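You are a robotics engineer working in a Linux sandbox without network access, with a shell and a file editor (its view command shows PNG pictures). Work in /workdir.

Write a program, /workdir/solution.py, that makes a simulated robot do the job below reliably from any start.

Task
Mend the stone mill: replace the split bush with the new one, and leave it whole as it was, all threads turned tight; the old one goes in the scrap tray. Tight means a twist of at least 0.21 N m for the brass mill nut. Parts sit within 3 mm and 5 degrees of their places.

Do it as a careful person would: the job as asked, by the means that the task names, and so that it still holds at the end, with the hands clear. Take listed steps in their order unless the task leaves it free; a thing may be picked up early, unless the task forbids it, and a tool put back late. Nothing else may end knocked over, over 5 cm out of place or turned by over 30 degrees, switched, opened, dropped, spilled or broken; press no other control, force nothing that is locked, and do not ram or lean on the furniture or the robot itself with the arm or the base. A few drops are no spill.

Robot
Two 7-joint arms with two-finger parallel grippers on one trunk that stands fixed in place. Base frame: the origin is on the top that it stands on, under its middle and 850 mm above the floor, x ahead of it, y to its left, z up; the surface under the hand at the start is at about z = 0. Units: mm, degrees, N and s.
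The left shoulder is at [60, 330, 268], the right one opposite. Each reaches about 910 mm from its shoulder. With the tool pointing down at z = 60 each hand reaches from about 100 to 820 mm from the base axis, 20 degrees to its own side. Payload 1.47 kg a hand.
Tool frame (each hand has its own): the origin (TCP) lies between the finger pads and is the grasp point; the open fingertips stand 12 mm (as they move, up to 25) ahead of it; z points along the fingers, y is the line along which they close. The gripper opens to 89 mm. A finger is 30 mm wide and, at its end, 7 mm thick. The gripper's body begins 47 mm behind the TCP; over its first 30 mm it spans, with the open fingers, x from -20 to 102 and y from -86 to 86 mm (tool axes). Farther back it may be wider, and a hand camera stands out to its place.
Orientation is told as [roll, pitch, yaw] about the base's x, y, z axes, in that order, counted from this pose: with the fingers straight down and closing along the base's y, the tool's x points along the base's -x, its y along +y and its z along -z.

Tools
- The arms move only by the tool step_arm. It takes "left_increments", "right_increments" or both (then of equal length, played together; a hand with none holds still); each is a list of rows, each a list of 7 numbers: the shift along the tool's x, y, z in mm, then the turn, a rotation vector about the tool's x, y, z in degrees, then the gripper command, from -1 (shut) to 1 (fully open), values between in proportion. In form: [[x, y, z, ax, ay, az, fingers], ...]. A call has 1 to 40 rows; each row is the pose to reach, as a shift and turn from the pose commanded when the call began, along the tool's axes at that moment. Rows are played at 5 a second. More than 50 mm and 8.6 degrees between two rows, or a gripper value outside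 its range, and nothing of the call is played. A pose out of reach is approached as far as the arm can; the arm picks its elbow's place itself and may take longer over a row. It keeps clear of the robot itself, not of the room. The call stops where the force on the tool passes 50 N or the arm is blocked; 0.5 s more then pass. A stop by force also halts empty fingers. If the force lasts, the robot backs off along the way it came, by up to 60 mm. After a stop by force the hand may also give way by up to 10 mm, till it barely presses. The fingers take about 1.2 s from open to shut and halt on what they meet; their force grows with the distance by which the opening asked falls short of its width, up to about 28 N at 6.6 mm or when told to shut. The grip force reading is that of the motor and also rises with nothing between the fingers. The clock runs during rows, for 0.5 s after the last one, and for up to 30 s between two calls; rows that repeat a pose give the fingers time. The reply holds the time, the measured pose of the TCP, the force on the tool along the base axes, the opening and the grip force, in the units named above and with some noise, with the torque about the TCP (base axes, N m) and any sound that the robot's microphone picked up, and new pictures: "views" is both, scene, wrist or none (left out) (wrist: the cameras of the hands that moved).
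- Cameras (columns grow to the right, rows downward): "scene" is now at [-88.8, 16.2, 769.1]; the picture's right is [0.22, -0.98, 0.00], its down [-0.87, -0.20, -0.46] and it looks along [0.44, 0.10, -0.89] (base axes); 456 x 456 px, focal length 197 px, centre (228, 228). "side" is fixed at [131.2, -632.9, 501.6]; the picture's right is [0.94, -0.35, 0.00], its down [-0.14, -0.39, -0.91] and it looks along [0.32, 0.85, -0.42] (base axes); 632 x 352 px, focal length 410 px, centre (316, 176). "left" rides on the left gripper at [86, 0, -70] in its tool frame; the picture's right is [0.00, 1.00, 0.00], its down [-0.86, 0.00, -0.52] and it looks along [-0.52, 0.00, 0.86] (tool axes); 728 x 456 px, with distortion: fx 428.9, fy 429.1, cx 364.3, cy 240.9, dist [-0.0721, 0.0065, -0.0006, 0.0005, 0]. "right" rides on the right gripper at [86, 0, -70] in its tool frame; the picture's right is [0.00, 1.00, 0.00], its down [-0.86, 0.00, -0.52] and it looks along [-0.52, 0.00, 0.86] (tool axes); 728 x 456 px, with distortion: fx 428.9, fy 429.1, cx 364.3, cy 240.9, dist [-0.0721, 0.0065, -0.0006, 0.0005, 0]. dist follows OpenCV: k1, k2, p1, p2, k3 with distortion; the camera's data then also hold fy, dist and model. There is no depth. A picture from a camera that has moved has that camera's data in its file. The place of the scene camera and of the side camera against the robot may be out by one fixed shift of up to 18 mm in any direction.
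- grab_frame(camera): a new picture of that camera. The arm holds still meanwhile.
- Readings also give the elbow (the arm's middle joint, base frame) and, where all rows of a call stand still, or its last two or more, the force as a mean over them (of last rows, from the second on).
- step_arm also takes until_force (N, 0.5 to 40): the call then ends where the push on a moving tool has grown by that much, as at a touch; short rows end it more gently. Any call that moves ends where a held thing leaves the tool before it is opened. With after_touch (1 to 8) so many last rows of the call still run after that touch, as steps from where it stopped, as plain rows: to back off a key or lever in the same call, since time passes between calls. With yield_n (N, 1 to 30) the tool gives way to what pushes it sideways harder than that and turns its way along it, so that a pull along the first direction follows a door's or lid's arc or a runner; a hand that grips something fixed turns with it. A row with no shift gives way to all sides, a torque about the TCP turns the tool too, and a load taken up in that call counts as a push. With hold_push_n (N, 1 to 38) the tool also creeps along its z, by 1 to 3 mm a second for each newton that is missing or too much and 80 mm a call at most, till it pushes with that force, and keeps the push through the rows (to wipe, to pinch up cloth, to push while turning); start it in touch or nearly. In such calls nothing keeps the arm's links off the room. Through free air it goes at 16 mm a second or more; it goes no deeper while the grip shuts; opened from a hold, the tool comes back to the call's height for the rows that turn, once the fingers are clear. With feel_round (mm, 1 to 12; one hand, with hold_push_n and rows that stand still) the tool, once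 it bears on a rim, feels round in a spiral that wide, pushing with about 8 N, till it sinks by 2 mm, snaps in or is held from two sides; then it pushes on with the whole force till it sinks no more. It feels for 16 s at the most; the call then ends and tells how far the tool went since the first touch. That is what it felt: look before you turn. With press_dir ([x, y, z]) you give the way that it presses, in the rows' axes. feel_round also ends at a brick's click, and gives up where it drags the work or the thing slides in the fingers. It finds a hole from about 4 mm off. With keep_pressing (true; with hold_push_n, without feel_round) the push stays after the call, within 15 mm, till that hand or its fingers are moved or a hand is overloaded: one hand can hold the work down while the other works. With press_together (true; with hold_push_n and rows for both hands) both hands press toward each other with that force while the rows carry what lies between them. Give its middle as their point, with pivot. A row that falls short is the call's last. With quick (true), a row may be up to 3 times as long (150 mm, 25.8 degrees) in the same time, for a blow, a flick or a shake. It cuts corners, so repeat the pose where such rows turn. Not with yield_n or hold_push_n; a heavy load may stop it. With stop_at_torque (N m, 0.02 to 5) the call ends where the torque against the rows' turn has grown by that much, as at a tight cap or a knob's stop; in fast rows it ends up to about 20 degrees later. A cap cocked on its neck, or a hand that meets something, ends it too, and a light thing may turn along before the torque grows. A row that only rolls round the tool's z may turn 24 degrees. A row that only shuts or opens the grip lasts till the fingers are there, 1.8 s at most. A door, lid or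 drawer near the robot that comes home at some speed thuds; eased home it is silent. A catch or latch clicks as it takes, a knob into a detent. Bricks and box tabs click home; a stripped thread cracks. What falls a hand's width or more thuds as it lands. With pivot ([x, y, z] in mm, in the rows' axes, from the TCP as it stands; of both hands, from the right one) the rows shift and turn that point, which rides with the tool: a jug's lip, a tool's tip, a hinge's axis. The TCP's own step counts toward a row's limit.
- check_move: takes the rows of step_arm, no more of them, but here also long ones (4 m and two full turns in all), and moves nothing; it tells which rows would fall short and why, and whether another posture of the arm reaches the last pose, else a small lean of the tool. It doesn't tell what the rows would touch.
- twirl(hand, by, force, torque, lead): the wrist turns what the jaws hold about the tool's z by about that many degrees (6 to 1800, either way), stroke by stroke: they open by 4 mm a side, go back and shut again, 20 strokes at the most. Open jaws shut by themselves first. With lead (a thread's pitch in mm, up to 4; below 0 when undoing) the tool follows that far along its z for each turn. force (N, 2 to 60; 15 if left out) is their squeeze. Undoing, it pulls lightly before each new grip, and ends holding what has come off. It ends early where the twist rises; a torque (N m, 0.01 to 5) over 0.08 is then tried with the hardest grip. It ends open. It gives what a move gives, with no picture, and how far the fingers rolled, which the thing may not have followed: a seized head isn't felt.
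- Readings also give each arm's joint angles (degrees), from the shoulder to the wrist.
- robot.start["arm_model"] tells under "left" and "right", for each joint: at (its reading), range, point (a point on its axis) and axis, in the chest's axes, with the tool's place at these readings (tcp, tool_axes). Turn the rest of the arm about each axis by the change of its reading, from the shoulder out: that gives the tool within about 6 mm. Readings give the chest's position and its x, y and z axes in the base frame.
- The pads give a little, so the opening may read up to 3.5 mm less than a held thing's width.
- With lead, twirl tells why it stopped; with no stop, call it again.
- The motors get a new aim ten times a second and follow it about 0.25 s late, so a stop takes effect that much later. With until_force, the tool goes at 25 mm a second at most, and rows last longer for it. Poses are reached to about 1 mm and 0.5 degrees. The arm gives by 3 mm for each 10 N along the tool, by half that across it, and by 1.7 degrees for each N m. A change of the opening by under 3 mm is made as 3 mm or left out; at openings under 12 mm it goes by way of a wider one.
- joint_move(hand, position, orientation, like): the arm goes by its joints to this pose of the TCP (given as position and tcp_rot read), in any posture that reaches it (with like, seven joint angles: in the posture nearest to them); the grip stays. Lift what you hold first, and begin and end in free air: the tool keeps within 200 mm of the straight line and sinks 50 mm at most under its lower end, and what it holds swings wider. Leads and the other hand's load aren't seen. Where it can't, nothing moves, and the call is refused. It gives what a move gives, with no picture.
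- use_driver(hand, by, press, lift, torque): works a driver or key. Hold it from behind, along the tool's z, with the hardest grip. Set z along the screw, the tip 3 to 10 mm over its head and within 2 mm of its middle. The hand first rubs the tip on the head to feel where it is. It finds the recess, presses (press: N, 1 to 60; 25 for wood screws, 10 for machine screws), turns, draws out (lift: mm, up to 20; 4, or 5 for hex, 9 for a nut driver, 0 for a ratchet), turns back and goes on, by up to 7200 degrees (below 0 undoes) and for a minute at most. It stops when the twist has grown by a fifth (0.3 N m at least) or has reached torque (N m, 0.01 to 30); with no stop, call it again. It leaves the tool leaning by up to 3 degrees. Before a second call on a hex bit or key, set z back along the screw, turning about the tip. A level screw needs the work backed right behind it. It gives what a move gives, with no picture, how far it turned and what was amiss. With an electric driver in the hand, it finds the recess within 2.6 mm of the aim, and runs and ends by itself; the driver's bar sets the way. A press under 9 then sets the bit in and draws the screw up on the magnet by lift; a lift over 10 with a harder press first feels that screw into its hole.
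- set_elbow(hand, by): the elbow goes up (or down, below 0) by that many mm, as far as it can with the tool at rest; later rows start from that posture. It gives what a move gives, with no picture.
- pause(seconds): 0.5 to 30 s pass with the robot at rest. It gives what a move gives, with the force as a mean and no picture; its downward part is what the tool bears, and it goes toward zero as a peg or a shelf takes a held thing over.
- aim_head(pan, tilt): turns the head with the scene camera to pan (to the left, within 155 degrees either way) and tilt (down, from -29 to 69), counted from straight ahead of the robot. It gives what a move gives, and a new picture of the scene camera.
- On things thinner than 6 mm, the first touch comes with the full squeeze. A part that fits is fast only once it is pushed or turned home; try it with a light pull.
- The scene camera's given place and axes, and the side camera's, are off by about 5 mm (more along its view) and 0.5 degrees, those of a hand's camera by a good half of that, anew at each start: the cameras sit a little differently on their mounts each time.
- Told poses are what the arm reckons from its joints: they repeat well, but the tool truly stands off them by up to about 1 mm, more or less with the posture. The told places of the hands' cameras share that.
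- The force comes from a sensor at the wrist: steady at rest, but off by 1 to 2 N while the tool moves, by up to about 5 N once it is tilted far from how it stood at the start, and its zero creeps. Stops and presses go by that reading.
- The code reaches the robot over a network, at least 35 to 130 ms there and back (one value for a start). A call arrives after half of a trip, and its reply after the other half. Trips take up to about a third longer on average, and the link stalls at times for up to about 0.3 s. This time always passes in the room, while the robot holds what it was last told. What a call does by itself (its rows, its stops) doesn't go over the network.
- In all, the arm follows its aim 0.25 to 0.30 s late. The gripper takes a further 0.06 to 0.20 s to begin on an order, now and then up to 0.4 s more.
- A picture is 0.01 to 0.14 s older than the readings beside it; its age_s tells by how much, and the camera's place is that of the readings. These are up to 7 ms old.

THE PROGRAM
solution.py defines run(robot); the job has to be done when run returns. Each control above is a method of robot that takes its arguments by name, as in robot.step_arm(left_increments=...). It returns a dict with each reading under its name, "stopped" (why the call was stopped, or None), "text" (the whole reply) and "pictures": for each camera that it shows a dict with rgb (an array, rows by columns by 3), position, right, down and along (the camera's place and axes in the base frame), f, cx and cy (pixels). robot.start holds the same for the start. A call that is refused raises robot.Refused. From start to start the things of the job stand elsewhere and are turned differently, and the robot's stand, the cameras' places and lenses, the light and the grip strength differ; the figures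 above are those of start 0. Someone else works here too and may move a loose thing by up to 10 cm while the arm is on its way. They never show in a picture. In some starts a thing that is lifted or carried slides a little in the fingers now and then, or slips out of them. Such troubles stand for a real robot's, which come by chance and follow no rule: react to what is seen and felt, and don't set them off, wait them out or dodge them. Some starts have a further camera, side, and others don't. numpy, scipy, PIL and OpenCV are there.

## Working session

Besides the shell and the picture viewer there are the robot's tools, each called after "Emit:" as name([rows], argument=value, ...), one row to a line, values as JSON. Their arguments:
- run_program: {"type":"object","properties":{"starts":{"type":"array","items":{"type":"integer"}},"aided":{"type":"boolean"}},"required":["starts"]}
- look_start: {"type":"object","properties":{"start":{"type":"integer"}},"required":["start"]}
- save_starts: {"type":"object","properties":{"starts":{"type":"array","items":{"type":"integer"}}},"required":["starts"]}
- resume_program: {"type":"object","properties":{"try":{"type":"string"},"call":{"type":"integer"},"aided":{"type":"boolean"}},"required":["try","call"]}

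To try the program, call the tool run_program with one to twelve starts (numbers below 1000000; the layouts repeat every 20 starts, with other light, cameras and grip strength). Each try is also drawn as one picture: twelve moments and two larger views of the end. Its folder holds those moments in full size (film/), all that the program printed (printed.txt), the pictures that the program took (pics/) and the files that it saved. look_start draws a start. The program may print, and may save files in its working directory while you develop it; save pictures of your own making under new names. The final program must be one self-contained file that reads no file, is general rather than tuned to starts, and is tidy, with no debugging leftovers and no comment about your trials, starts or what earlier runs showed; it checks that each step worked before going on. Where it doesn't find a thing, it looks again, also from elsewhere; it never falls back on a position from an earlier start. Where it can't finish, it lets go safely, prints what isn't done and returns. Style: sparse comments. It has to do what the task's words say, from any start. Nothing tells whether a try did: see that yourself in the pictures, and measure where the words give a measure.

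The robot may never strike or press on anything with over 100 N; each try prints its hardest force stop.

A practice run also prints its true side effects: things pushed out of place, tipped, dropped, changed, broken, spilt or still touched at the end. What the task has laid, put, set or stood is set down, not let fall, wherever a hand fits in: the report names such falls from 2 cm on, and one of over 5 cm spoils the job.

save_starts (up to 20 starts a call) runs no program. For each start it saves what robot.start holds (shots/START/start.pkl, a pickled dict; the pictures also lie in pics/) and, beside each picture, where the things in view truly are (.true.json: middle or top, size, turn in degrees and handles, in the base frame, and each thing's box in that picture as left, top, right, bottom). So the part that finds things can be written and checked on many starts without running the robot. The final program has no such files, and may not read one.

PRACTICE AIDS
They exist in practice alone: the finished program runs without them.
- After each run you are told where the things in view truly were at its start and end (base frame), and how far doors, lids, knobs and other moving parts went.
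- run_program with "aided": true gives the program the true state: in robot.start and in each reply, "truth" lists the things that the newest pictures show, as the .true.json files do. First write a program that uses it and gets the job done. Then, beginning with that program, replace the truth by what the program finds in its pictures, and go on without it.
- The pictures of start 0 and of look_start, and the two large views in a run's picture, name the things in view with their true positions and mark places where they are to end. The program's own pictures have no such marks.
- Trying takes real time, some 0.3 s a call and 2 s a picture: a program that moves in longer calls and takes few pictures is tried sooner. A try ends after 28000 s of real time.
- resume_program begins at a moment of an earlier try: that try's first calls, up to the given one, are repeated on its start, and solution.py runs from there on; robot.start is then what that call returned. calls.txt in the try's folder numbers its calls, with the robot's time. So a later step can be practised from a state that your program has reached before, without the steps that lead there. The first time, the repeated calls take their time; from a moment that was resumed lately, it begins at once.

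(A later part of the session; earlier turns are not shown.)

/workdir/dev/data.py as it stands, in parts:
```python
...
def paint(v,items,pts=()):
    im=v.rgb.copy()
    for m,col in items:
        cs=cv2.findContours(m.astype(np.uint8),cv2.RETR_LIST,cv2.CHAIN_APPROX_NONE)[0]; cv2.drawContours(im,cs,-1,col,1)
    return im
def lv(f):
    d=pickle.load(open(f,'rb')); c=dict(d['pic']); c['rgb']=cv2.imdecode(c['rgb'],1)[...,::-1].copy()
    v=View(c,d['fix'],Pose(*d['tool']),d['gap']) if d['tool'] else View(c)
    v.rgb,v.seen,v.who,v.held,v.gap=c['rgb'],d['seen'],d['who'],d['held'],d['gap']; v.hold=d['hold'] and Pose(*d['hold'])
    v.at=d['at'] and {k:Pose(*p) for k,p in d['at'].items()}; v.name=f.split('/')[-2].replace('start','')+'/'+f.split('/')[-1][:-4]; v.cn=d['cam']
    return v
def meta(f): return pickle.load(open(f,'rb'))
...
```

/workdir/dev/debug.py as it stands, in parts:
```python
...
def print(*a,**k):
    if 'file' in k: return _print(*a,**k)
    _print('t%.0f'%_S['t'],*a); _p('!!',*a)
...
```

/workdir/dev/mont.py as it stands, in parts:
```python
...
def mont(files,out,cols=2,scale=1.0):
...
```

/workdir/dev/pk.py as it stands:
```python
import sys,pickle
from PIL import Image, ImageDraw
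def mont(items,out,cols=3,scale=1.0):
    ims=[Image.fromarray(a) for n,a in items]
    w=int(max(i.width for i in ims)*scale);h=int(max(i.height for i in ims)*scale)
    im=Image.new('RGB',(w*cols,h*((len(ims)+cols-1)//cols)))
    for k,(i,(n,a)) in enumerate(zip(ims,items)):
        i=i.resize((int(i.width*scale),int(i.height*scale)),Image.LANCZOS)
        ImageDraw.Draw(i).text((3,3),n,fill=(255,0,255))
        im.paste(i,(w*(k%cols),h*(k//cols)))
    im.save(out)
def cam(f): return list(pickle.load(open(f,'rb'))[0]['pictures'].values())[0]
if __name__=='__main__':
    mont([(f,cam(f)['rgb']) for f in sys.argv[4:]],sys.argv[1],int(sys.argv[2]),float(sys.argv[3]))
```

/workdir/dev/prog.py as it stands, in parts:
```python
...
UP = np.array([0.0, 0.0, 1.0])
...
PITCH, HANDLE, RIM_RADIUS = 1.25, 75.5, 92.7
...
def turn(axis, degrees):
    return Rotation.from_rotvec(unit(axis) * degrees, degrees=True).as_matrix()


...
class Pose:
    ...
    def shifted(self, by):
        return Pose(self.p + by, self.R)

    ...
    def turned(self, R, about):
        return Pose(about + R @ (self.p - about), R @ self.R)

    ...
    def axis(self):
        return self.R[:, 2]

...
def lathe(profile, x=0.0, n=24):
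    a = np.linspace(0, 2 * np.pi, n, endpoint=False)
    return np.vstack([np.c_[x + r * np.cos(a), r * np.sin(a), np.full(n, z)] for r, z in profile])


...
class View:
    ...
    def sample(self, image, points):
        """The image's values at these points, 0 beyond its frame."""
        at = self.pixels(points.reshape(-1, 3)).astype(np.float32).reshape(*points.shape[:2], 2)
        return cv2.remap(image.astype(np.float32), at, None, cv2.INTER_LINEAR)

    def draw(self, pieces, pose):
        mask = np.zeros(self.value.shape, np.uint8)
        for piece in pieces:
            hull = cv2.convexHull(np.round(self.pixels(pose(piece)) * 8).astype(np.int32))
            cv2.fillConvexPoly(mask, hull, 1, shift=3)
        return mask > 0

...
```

View /workdir/v1.png

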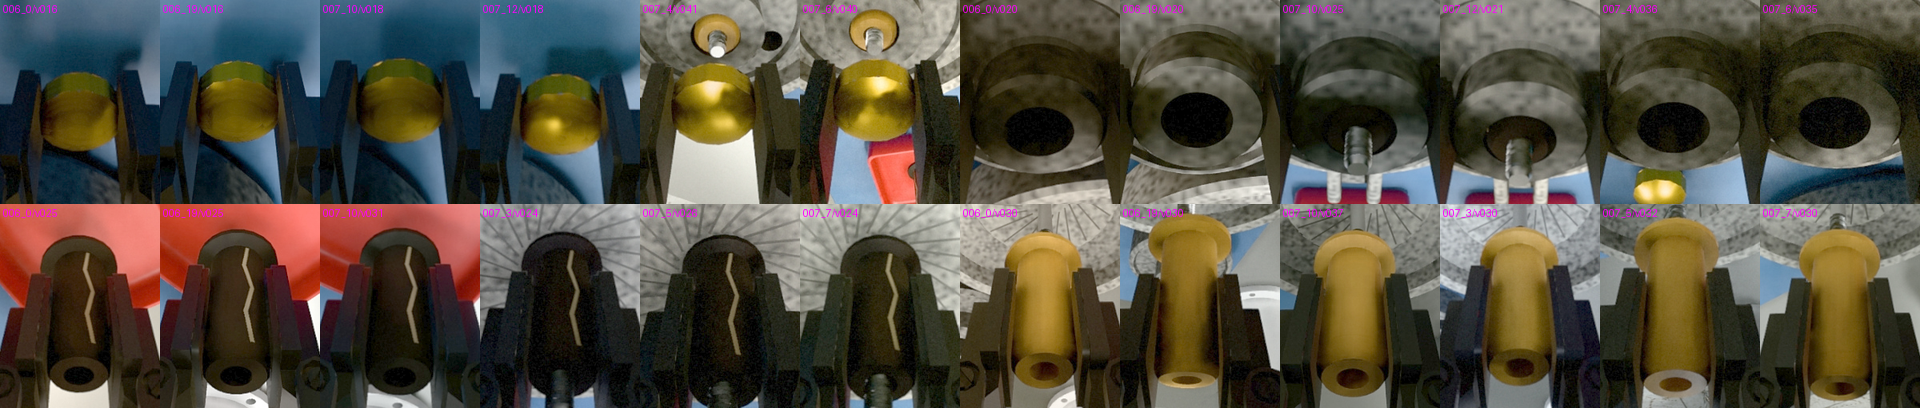

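```bash
cd /workdir; cat > dev/h3.py <<'E'
from data import *
import time
GRIPH={'nut':9.5,'stone':44,'new bush':38,'old bush':38}
BUSH_EDGES=[(0,16.8,0,0),(0,9.2,56,180),(0,4.7,56,0),(0,4.7,56,180)]
EDGES={'nut':[(0,15,4,0),(0,15.5,15,180)],
 'stone':[(0,12,52,0),(0,12,52,180),(0,24,52,180),(0,50,34,0),(HANDLE,8.5,65,180),(HANDLE,8.5,26,0)][:5],
 'new bush':BUSH_EDGES,'old bush':BUSH_EDGES}
def find_hold(view,name,hold,full=False):
    grip=hold([0,0,GRIPH[name]])
    slide,pitch=[a.ravel() for a in np.meshgrid(np.arange(-3,26,0.5),np.arange(-40,40.1,1.0))]
    turns=Rotation.from_rotvec(np.outer(pitch,[0,1,0]),degrees=True).as_matrix()
    near=np.cross(hold.axis,[0,1,0]); near*=np.sign(near[0])
    image=np.log(view.img+12)
    score=np.zeros(len(slide)); each=[]
    for x,radius,z,side in EDGES[name]:
        a=np.radians(side+np.linspace(-50,50,9))
        out=np.outer(np.cos(a),near)+np.outer(np.sin(a),[0,1,0])
        sides=[]
        for r in (radius-0.6,radius+0.6):
            points=hold([x,0,z])+r*out-grip-slide[:,None,None]*hold.axis
            sides.append(view.sample(image,view.tool(grip+points@turns.transpose(0,2,1))))
        step=np.linalg.norm(np.clip(sides[0]-sides[1],-0.4,0.4).mean(1),axis=1)
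        each.append(step); score+=np.sqrt(step)
    score=score/len(EDGES[name])-0.002*np.abs(slide)-0.001*np.abs(pitch)
    k=score.argmax()
    close=(np.abs(slide)<2.6)&(np.abs(pitch)<4.5)
    return slide[k],pitch[k],score[k],score[close].max(),score[~((np.abs(slide-slide[k])<3)&(np.abs(pitch-pitch[k])<6))].max(),np.array(each)[:,k]
if __name__=='__main__':
  fs=[f for f in sorted(glob.glob('runs/00[67]*/v*.pkl')) if meta(f)['held']]
  for name in EDGES:
    res=[]
    for f in fs:
        if meta(f)['held']!=name: continue
        v=lv(f); t=time.time(); r=find_hold(v,name,v.hold); res.append(r[:5])
        if abs(r[0])>1.6 or abs(r[1])>3 or r[2]-r[4]<0.04: print(' ',v.name,name,v.who.split('/')[-2],np.round(r[:5],2),r[5].round(2))
    res=np.array(res); print(name,len(res),'median',np.median(res,0).round(2),'min',res.min(0).round(2),'t %.2f'%(time.time()-t))
E
python3 dev/h3.py
```

```text
  006_0/v015 nut note_hold [  3.   -40.     0.69   0.65   0.65] [0.53 0.57]
  006_0/v016 nut set_down [-2.    5.    0.63  0.62  0.57] [0.49 0.33]
  006_0/v037 nut note_hold [0.   3.   0.68 0.68 0.66] [0.48 0.44]
  006_0/v038 nut over_spindle [-0.5   8.    0.59  0.56  0.56] [0.45 0.29]
  006_1/v015 nut note_hold [  3.   -38.     0.67   0.66   0.66] [0.61 0.43]
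  006_1/v016 nut set_down [-1.    5.    0.6   0.59  0.53] [0.44 0.31]
  006_1/v037 nut note_hold [0.5  4.   0.66 0.66 0.63] [0.44 0.44]
  006_1/v038 nut over_spindle [-0.5   4.    0.61  0.61  0.6 ] [0.46 0.31]
  006_19/v016 nut set_down [0.   4.   0.68 0.68 0.65] [0.51 0.43]
  006_19/v038 nut over_spindle [0.5  4.   0.69 0.69 0.66] [0.43 0.54]
  006_2/v015 nut note_hold [-0.5   5.    0.64  0.63  0.64] [0.51 0.33]
  006_2/v016 nut set_down [0.   0.   0.68 0.68 0.65] [0.55 0.39]
  006_2/v037 nut note_hold [ 0.5  -1.    0.77  0.77  0.73] [0.56 0.61]
  007_10/v017 nut note_hold [0.   3.   0.74 0.74 0.71] [0.65 0.45]
  007_10/v018 nut set_down [1.   0.   0.72 0.72 0.68] [0.53 0.5 ]
  007_10/v045 nut over_spindle [1.   0.   0.73 0.73 0.71] [0.44 0.64]
  007_11/v018 nut set_down [-1.5   4.    0.69  0.69  0.63] [0.63 0.36]
  007_11/v039 nut note_hold [0.5  1.   0.73 0.73 0.69] [0.55 0.51]
  007_11/v040 nut over_spindle [ 1.   -4.    0.57  0.57  0.57] [0.39 0.28]
  007_12/v017 nut note_hold [-0.5   5.    0.68  0.68  0.66] [0.39 0.58]
  007_12/v018 nut set_down [-0.5   5.    0.67  0.67  0.66] [0.44 0.49]
  007_3/v015 nut note_hold [-0.5   3.    0.67  0.67  0.67] [0.42 0.48]
  007_3/v016 nut set_down [-1.    7.    0.65  0.64  0.61] [0.5  0.39]
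  007_3/v037 nut note_hold [0.5  4.   0.7  0.7  0.65] [0.54 0.45]
  007_3/v038 nut over_spindle [-2.5   2.    0.61  0.61  0.58] [0.4  0.38]
  007_4/v017 nut note_hold [ 2.5  -1.    0.79  0.79  0.74] [0.66 0.61]
  007_4/v040 nut note_hold [0.   4.   0.67 0.67 0.67] [0.4  0.52]
  007_4/v041 nut over_spindle [-1.    5.    0.66  0.65  0.64] [0.36 0.54]
  007_5/v017 nut note_hold [-1.5   2.    0.69  0.69  0.67] [0.5  0.47]
  007_5/v018 nut set_down [-1.5   5.    0.66  0.66  0.6 ] [0.55 0.35]
  007_5/v039 nut note_hold [0.5  0.   0.7  0.7  0.67] [0.39 0.61]
  007_5/v040 nut over_spindle [0.   4.   0.67 0.67 0.62] [0.39 0.52]
  007_6/v017 nut note_hold [ 0.5  -1.    0.71  0.71  0.67] [0.57 0.44]
  007_6/v018 nut set_down [  2.5  -32.     0.65   0.63   0.63] [0.56 0.38]
  007_6/v040 nut over_spindle [1.   4.   0.62 0.62 0.56] [0.45 0.33]
  007_7/v015 nut note_hold [-1.    5.    0.69  0.68  0.67] [0.5  0.47]
  007_7/v016 nut set_down [-1.    6.    0.73  0.72  0.69] [0.55 0.54]
  007_8/v018 nut set_down [0.   4.   0.7  0.7  0.64] [0.48 0.51]
  007_8/v039 nut note_hold [0.   4.   0.72 0.72 0.69] [0.46 0.59]
  007_8/v040 nut over_spindle [-0.5   5.    0.73  0.72  0.67] [0.46 0.62]
  007_9/v015 nut note_hold [2.   1.   0.71 0.71 0.68] [0.59 0.45]
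  007_9/v016 nut set_down [1.5  3.   0.65 0.65 0.61] [0.52 0.34]
nut 52 median [0.25 3.   0.69 0.69 0.66] min [ -2.5  -40.     0.57   0.56   0.53] t 0.05
  006_0/v020 stone set_down [-0.5   1.    0.57  0.57  0.53] [0.61 0.56 0.22 0.15 0.23]
  006_0/v033 stone note_hold [-0.5   2.    0.57  0.57  0.55] [0.5  0.67 0.26 0.13 0.23]
  006_19/v020 stone set_down [ 0.   -5.    0.65  0.64  0.56] [0.61 0.53 0.35 0.26 0.42]
  006_19/v033 stone note_hold [-1.   -1.    0.57  0.57  0.54] [0.64 0.63 0.12 0.18 0.26]
  006_2/v019 stone note_hold [-2.   -2.    0.57  0.57  0.51] [0.68 0.44 0.21 0.06 0.5 ]
  006_2/v020 stone set_down [-2.   -2.    0.59  0.59  0.5 ] [0.69 0.67 0.08 0.14 0.46]
  007_10/v021 stone note_hold [ 0.5  -4.    0.63  0.63  0.51] [0.38 0.31 0.43 0.4  0.49]
  007_10/v026 stone set_down [-2.    1.    0.64  0.64  0.5 ] [0.65 0.67 0.28 0.35 0.23]
  007_11/v021 stone note_hold [-0.5   3.    0.61  0.61  0.6 ] [0.67 0.37 0.49 0.07 0.48]
  007_11/v022 stone set_down [-1.5  -3.    0.59  0.59  0.58] [0.69 0.69 0.2  0.06 0.42]
  007_12/v021 stone note_hold [-2.5  -2.    0.63  0.63  0.61] [0.69 0.43 0.1  0.44 0.5 ]
  007_12/v022 stone set_down [-2.5  -1.    0.64  0.64  0.51] [0.69 0.58 0.19 0.36 0.34]
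  007_3/v020 stone set_down [-2.   -3.    0.55  0.55  0.52] [0.23 0.59 0.13 0.35 0.34]
  007_4/v022 stone set_down [-2.    0.    0.64  0.64  0.55] [0.43 0.56 0.27 0.45 0.37]
  007_5/v021 stone note_hold [ 1.5  -4.    0.59  0.59  0.54] [0.31 0.17 0.4  0.42 0.51]
  007_5/v022 stone set_down [-2.   -5.    0.57  0.56  0.52] [0.36 0.46 0.2  0.25 0.44]
  007_5/v036 stone over_spindle [-0.5  -4.    0.57  0.57  0.5 ] [0.23 0.63 0.2  0.21 0.5 ]
  007_7/v020 stone set_down [-1.   -2.    0.61  0.61  0.58] [0.69 0.69 0.18 0.15 0.36]
  007_8/v035 stone note_hold [-0.5  -4.    0.54  0.54  0.53] [0.22 0.56 0.24 0.26 0.25]
  007_8/v036 stone over_spindle [-0.5   0.    0.57  0.57  0.54] [0.56 0.6  0.21 0.24 0.16]
  007_9/v019 stone note_hold [-2.5  -3.    0.61  0.61  0.59] [0.68 0.29 0.23 0.38 0.42]
stone 53 median [-1.   -1.    0.6   0.6   0.52] min [-2.5  -5.    0.54  0.54  0.47] t 0.12
  006_19/v030 new bush over_spindle [2.5  2.   0.66 0.66 0.6 ] [0.41 0.14 0.66 0.69]
  007_3/v030 new bush over_spindle [-0.5   0.    0.68  0.68  0.66] [0.33 0.58 0.4  0.59]
  007_8/v031 new bush note_hold [ 2.   -1.    0.54  0.54  0.48] [0.41 0.3  0.42 0.13]
  007_8/v032 new bush over_spindle [0.   1.   0.48 0.48 0.46] [0.36 0.   0.34 0.52]
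  007_9/v030 new bush over_spindle [ 23.   -24.     0.62   0.18   0.58] [0.45 0.57 0.65 0.28]
  007_9/v031 new bush set_down [  1.   -34.     0.68   0.32   0.62] [0.54 0.49 0.36 0.66]
new bush 27 median [0.   0.   0.71 0.71 0.6 ] min [ -1.   -34.     0.48   0.18   0.46] t 0.10
  006_19/v025 old bush scrap_old_bush [-3.    1.    0.73  0.61  0.56] [0.48 0.69 0.46 0.53]
  006_19/v026 old bush set_down [-3.    4.    0.63  0.51  0.51] [0.16 0.66 0.39 0.53]
  006_2/v026 old bush set_down [-1.    0.    0.65  0.65  0.62] [0.45 0.23 0.47 0.61]
  007_12/v026 old bush note_hold [ 2.   -3.    0.56  0.56  0.55] [0.62 0.08 0.39 0.3 ]
  007_3/v026 old bush set_down [-1.    0.    0.59  0.59  0.55] [0.44 0.55 0.15 0.31]
  007_4/v028 old bush set_down [0.   0.   0.64 0.64 0.61] [0.34 0.56 0.33 0.46]
  007_5/v026 old bush note_hold [-1.5   1.    0.55  0.55  0.52] [0.69 0.15 0.48 0.1 ]
  007_5/v028 old bush set_down [-1.   -2.    0.45  0.45  0.43] [0.36 0.2  0.08 0.24]
old bush 40 median [-0.5   0.    0.65  0.64  0.55] min [-3.   -3.    0.45  0.45  0.41] t 0.10
```

```bash
cd /workdir; cat > dev/h4.py <<'E'
from h3 import *
items=[]
for f in ('007_start9/v030','007_start9/v031','006_start19/v025','006_start19/v030','007_start12/v022'):
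    v=lv('runs/%s.pkl'%f); r=find_hold(v,v.held,v.hold); grip=v.hold([0,0,GRIPH[v.held]])
    H=v.hold.shifted(-r[0]*v.hold.axis).turned(turn([0,1,0],r[1]),grip)
    print(f,r[:2],'centre',(v.tool*H)([0,0,28]).round(1),'tilt',(v.tool*H).tilt,'true',v.seen[v.held.split()[0]])
    v.rgb=(255*(v.rgb/255.)**.6).astype(np.uint8)
    it=[(v.draw([lathe([(r_,z)],x)],v.tool*H),(0,255,0)) for x,r_,z,_ in EDGES[v.held]]
    items.append((v.name,paint(v,it)[:,244:484]))
mont(items,'v1.png',5,1.0)
E
python3 dev/h4.py
```

```text
007_start9/v030 (np.float64(23.0), np.float64(-24.0)) centre [305.2 104.3 147.7] tilt 24.500192228497788 true ([312.0, 102.0, 155.0], -124.0, 26, 120.0)
007_start9/v031 (np.float64(1.0), np.float64(-34.0)) centre [221.5 -16.   50.7] tilt 34.000517962757684 true ([217.0, -14.0, 43.0], -130.0, 58, 9.0)
006_start19/v025 (np.float64(-3.0), np.float64(1.0)) centre [ 235.7 -197.8   87.6] tilt 1.0000018276800386 true ([237.0, -197.0, 88.0], -113.0, 0, 60.0)
006_start19/v030 (np.float64(2.5), np.float64(2.0)) centre [238.2  43.5 166.9] tilt 2.1085299308721863 true ([238.0, 44.0, 167.0], -149.0, 0, 139.0)
007_start12/v022 (np.float64(-2.5), np.float64(-1.0)) centre [318.4  26.9  51.8] tilt 1.1999999999993514 true ([319.0, 46.0, 54.0], -92.0, 1, 20.0)
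```

View /workdir/v1.png

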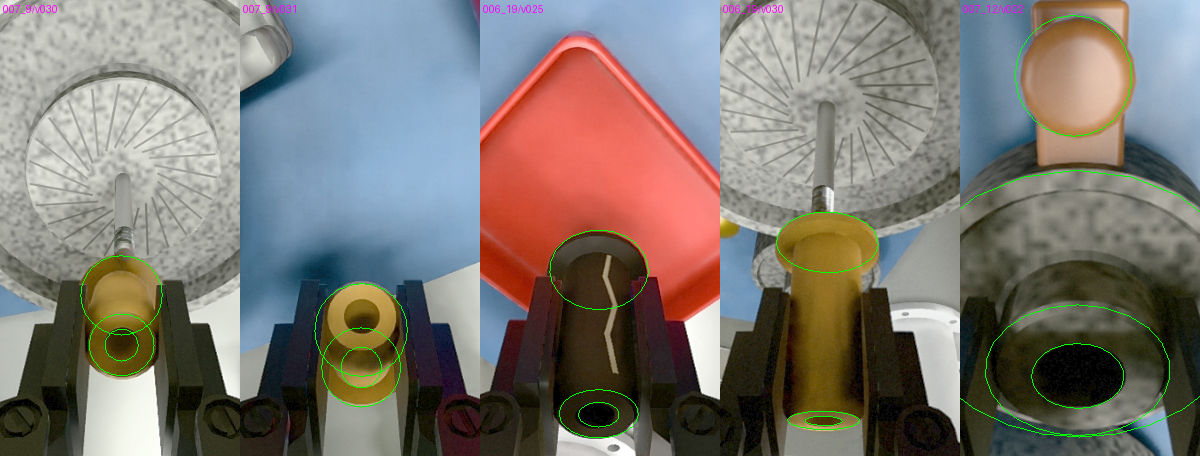

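```bash
cd /workdir; cat > dev/h3.py <<'E'
from data import *
import time
BUSH_EDGES=[(0,16.8,0,0),(0,9.2,56,180),(0,4.7,56,0),(0,4.7,56,180)]
EDGES={'nut':[(0,15,4,0),(0,15.5,15,180)],
 'stone':[(0,12,53,0),(0,12,53,180),(0,24,53,180),(HANDLE,8.5,66,180)],
 'new bush':BUSH_EDGES,'old bush':BUSH_EDGES}
def find_hold(view,name,hold):
    pivot=hold.p+hold.axis*(hold.axis@(14*UP-hold.p))
    slide,pitch=[a.ravel() for a in np.meshgrid(np.arange(-4,26,0.5),np.arange(-60,61))]
    turns=Rotation.from_rotvec(np.outer(pitch,[0,1,0]),degrees=True).as_matrix()
    near=np.cross(hold.axis,[0,1,0])
    image=np.log(view.img+12)
    score=-0.002*np.abs(slide)-0.002*np.abs(pitch)
    for x,radius,z,side in EDGES[name]:
        a=np.radians(side+np.linspace(-50,50,9))
        out=np.outer(np.cos(a),near)+np.outer(np.sin(a),[0,1,0])
        sides=[]
        for r in (radius-0.6,radius+0.6):
            points=hold([x,0,z])+r*out-pivot-slide[:,None,None]*hold.axis
            sides.append(view.sample(image,view.tool(pivot+points@turns.transpose(0,2,1))))
        step=np.linalg.norm(np.clip(sides[0]-sides[1],-0.4,0.4).mean(1),axis=1)
        score+=np.sqrt(step)/len(EDGES[name])
    k=score.argmax()
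    close=(np.abs(slide)<3.6)&(np.abs(pitch)<6.5)
    return slide[k],pitch[k],score[k]-score[close].max(),score[k]
if __name__=='__main__':
  fs=[f for f in sorted(glob.glob('runs/00[67]*/v*.pkl')) if meta(f)['held']]
  for name in EDGES:
    res={}
    for f in fs:
        if meta(f)['held']!=name: continue
        v=lv(f)
        if 'start9/v03' in f and name=='new bush': print(f,find_hold(v,name,v.hold)); continue
        for s,p in ((0,0),(6,0),(12,0),(0,12),(6,-12)):
            pivot=v.hold.p+v.hold.axis*(v.hold.axis@(14*UP-v.hold.p))
            H=v.hold.turned(turn([0,1,0],-p),pivot); H=H.shifted(s*H.axis)
            r=find_hold(v,name,H); res.setdefault((s,p),[]).append(r)
    for (s,p),r in res.items():
        r=np.array(r); good=(abs(r[:,0]-s)<3.6)&(abs(r[:,1]-p)<7)
        print(name,s,p,'good %.2f'%good.mean(),'med',np.median(r[:,:2],0),'gain pct 0/10/50/100',np.percentile(r[:,2],[0,10,50,100]).round(2),'det %.2f'%(r[:,2]>0.06).mean())
E
python3 dev/h3.py
```

```text
nut 0 0 good 0.92 med [0.  2.5] gain pct 0/10/50/100 [0.   0.   0.   0.03] det 0.00
nut 6 0 good 0.90 med [6. 3.] gain pct 0/10/50/100 [0.   0.05 0.16 0.53] det 0.87
nut 12 0 good 0.88 med [11.75  3.  ] gain pct 0/10/50/100 [0.04 0.11 0.2  0.42] det 0.98
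nut 0 12 good 0.65 med [ 1. 11.] gain pct 0/10/50/100 [0.   0.01 0.04 0.16] det 0.33
nut 6 -12 good 0.87 med [ 5.5 -7. ] gain pct 0/10/50/100 [0.   0.03 0.14 0.33] det 0.77
stone 0 0 good 1.00 med [ 0. -1.] gain pct 0/10/50/100 [0. 0. 0. 0.] det 0.00
stone 6 0 good 1.00 med [ 6. -1.] gain pct 0/10/50/100 [0.03 0.06 0.13 0.2 ] det 0.91
stone 12 0 good 1.00 med [12. -1.] gain pct 0/10/50/100 [0.02 0.07 0.16 0.26] det 0.94
stone 0 12 good 1.00 med [ 0. 11.] gain pct 0/10/50/100 [0.01 0.04 0.09 0.22] det 0.77
stone 6 -12 good 1.00 med [  6. -12.] gain pct 0/10/50/100 [0.01 0.09 0.18 0.31] det 0.96
runs/007_start9/v030.pkl (np.float64(18.0), np.int64(-25), np.float64(0.34097103355079883), np.float64(0.6197817876338958))
runs/007_start9/v031.pkl (np.float64(6.0), np.int64(-36), np.float64(0.20960794539749616), np.float64(0.5799753878116607))
new bush 0 0 good 1.00 med [0. 0.] gain pct 0/10/50/100 [0. 0. 0. 0.] det 0.00
new bush 6 0 good 1.00 med [6. 0.] gain pct 0/10/50/100 [0.09 0.14 0.23 0.35] det 1.00
new bush 12 0 good 1.00 med [12.  0.] gain pct 0/10/50/100 [0.09 0.23 0.35 0.48] det 1.00
new bush 0 12 good 0.96 med [ 0. 12.] gain pct 0/10/50/100 [0.   0.02 0.07 0.18] det 0.64
new bush 6 -12 good 1.00 med [  6. -11.] gain pct 0/10/50/100 [0.07 0.12 0.25 0.34] det 1.00
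old bush 0 0 good 0.97 med [-0.5  0. ] gain pct 0/10/50/100 [0.   0.   0.   0.02] det 0.00
old bush 6 0 good 0.95 med [5.5 0. ] gain pct 0/10/50/100 [0.   0.01 0.11 0.32] det 0.68
old bush 12 0 good 0.95 med [11.5  0. ] gain pct 0/10/50/100 [0.08 0.12 0.27 0.48] det 1.00
old bush 0 12 good 0.97 med [-0.5 12. ] gain pct 0/10/50/100 [0.01 0.05 0.13 0.3 ] det 0.85
old bush 6 -12 good 0.93 med [  5.5 -11. ] gain pct 0/10/50/100 [0.01 0.04 0.15 0.3 ] det 0.85
```

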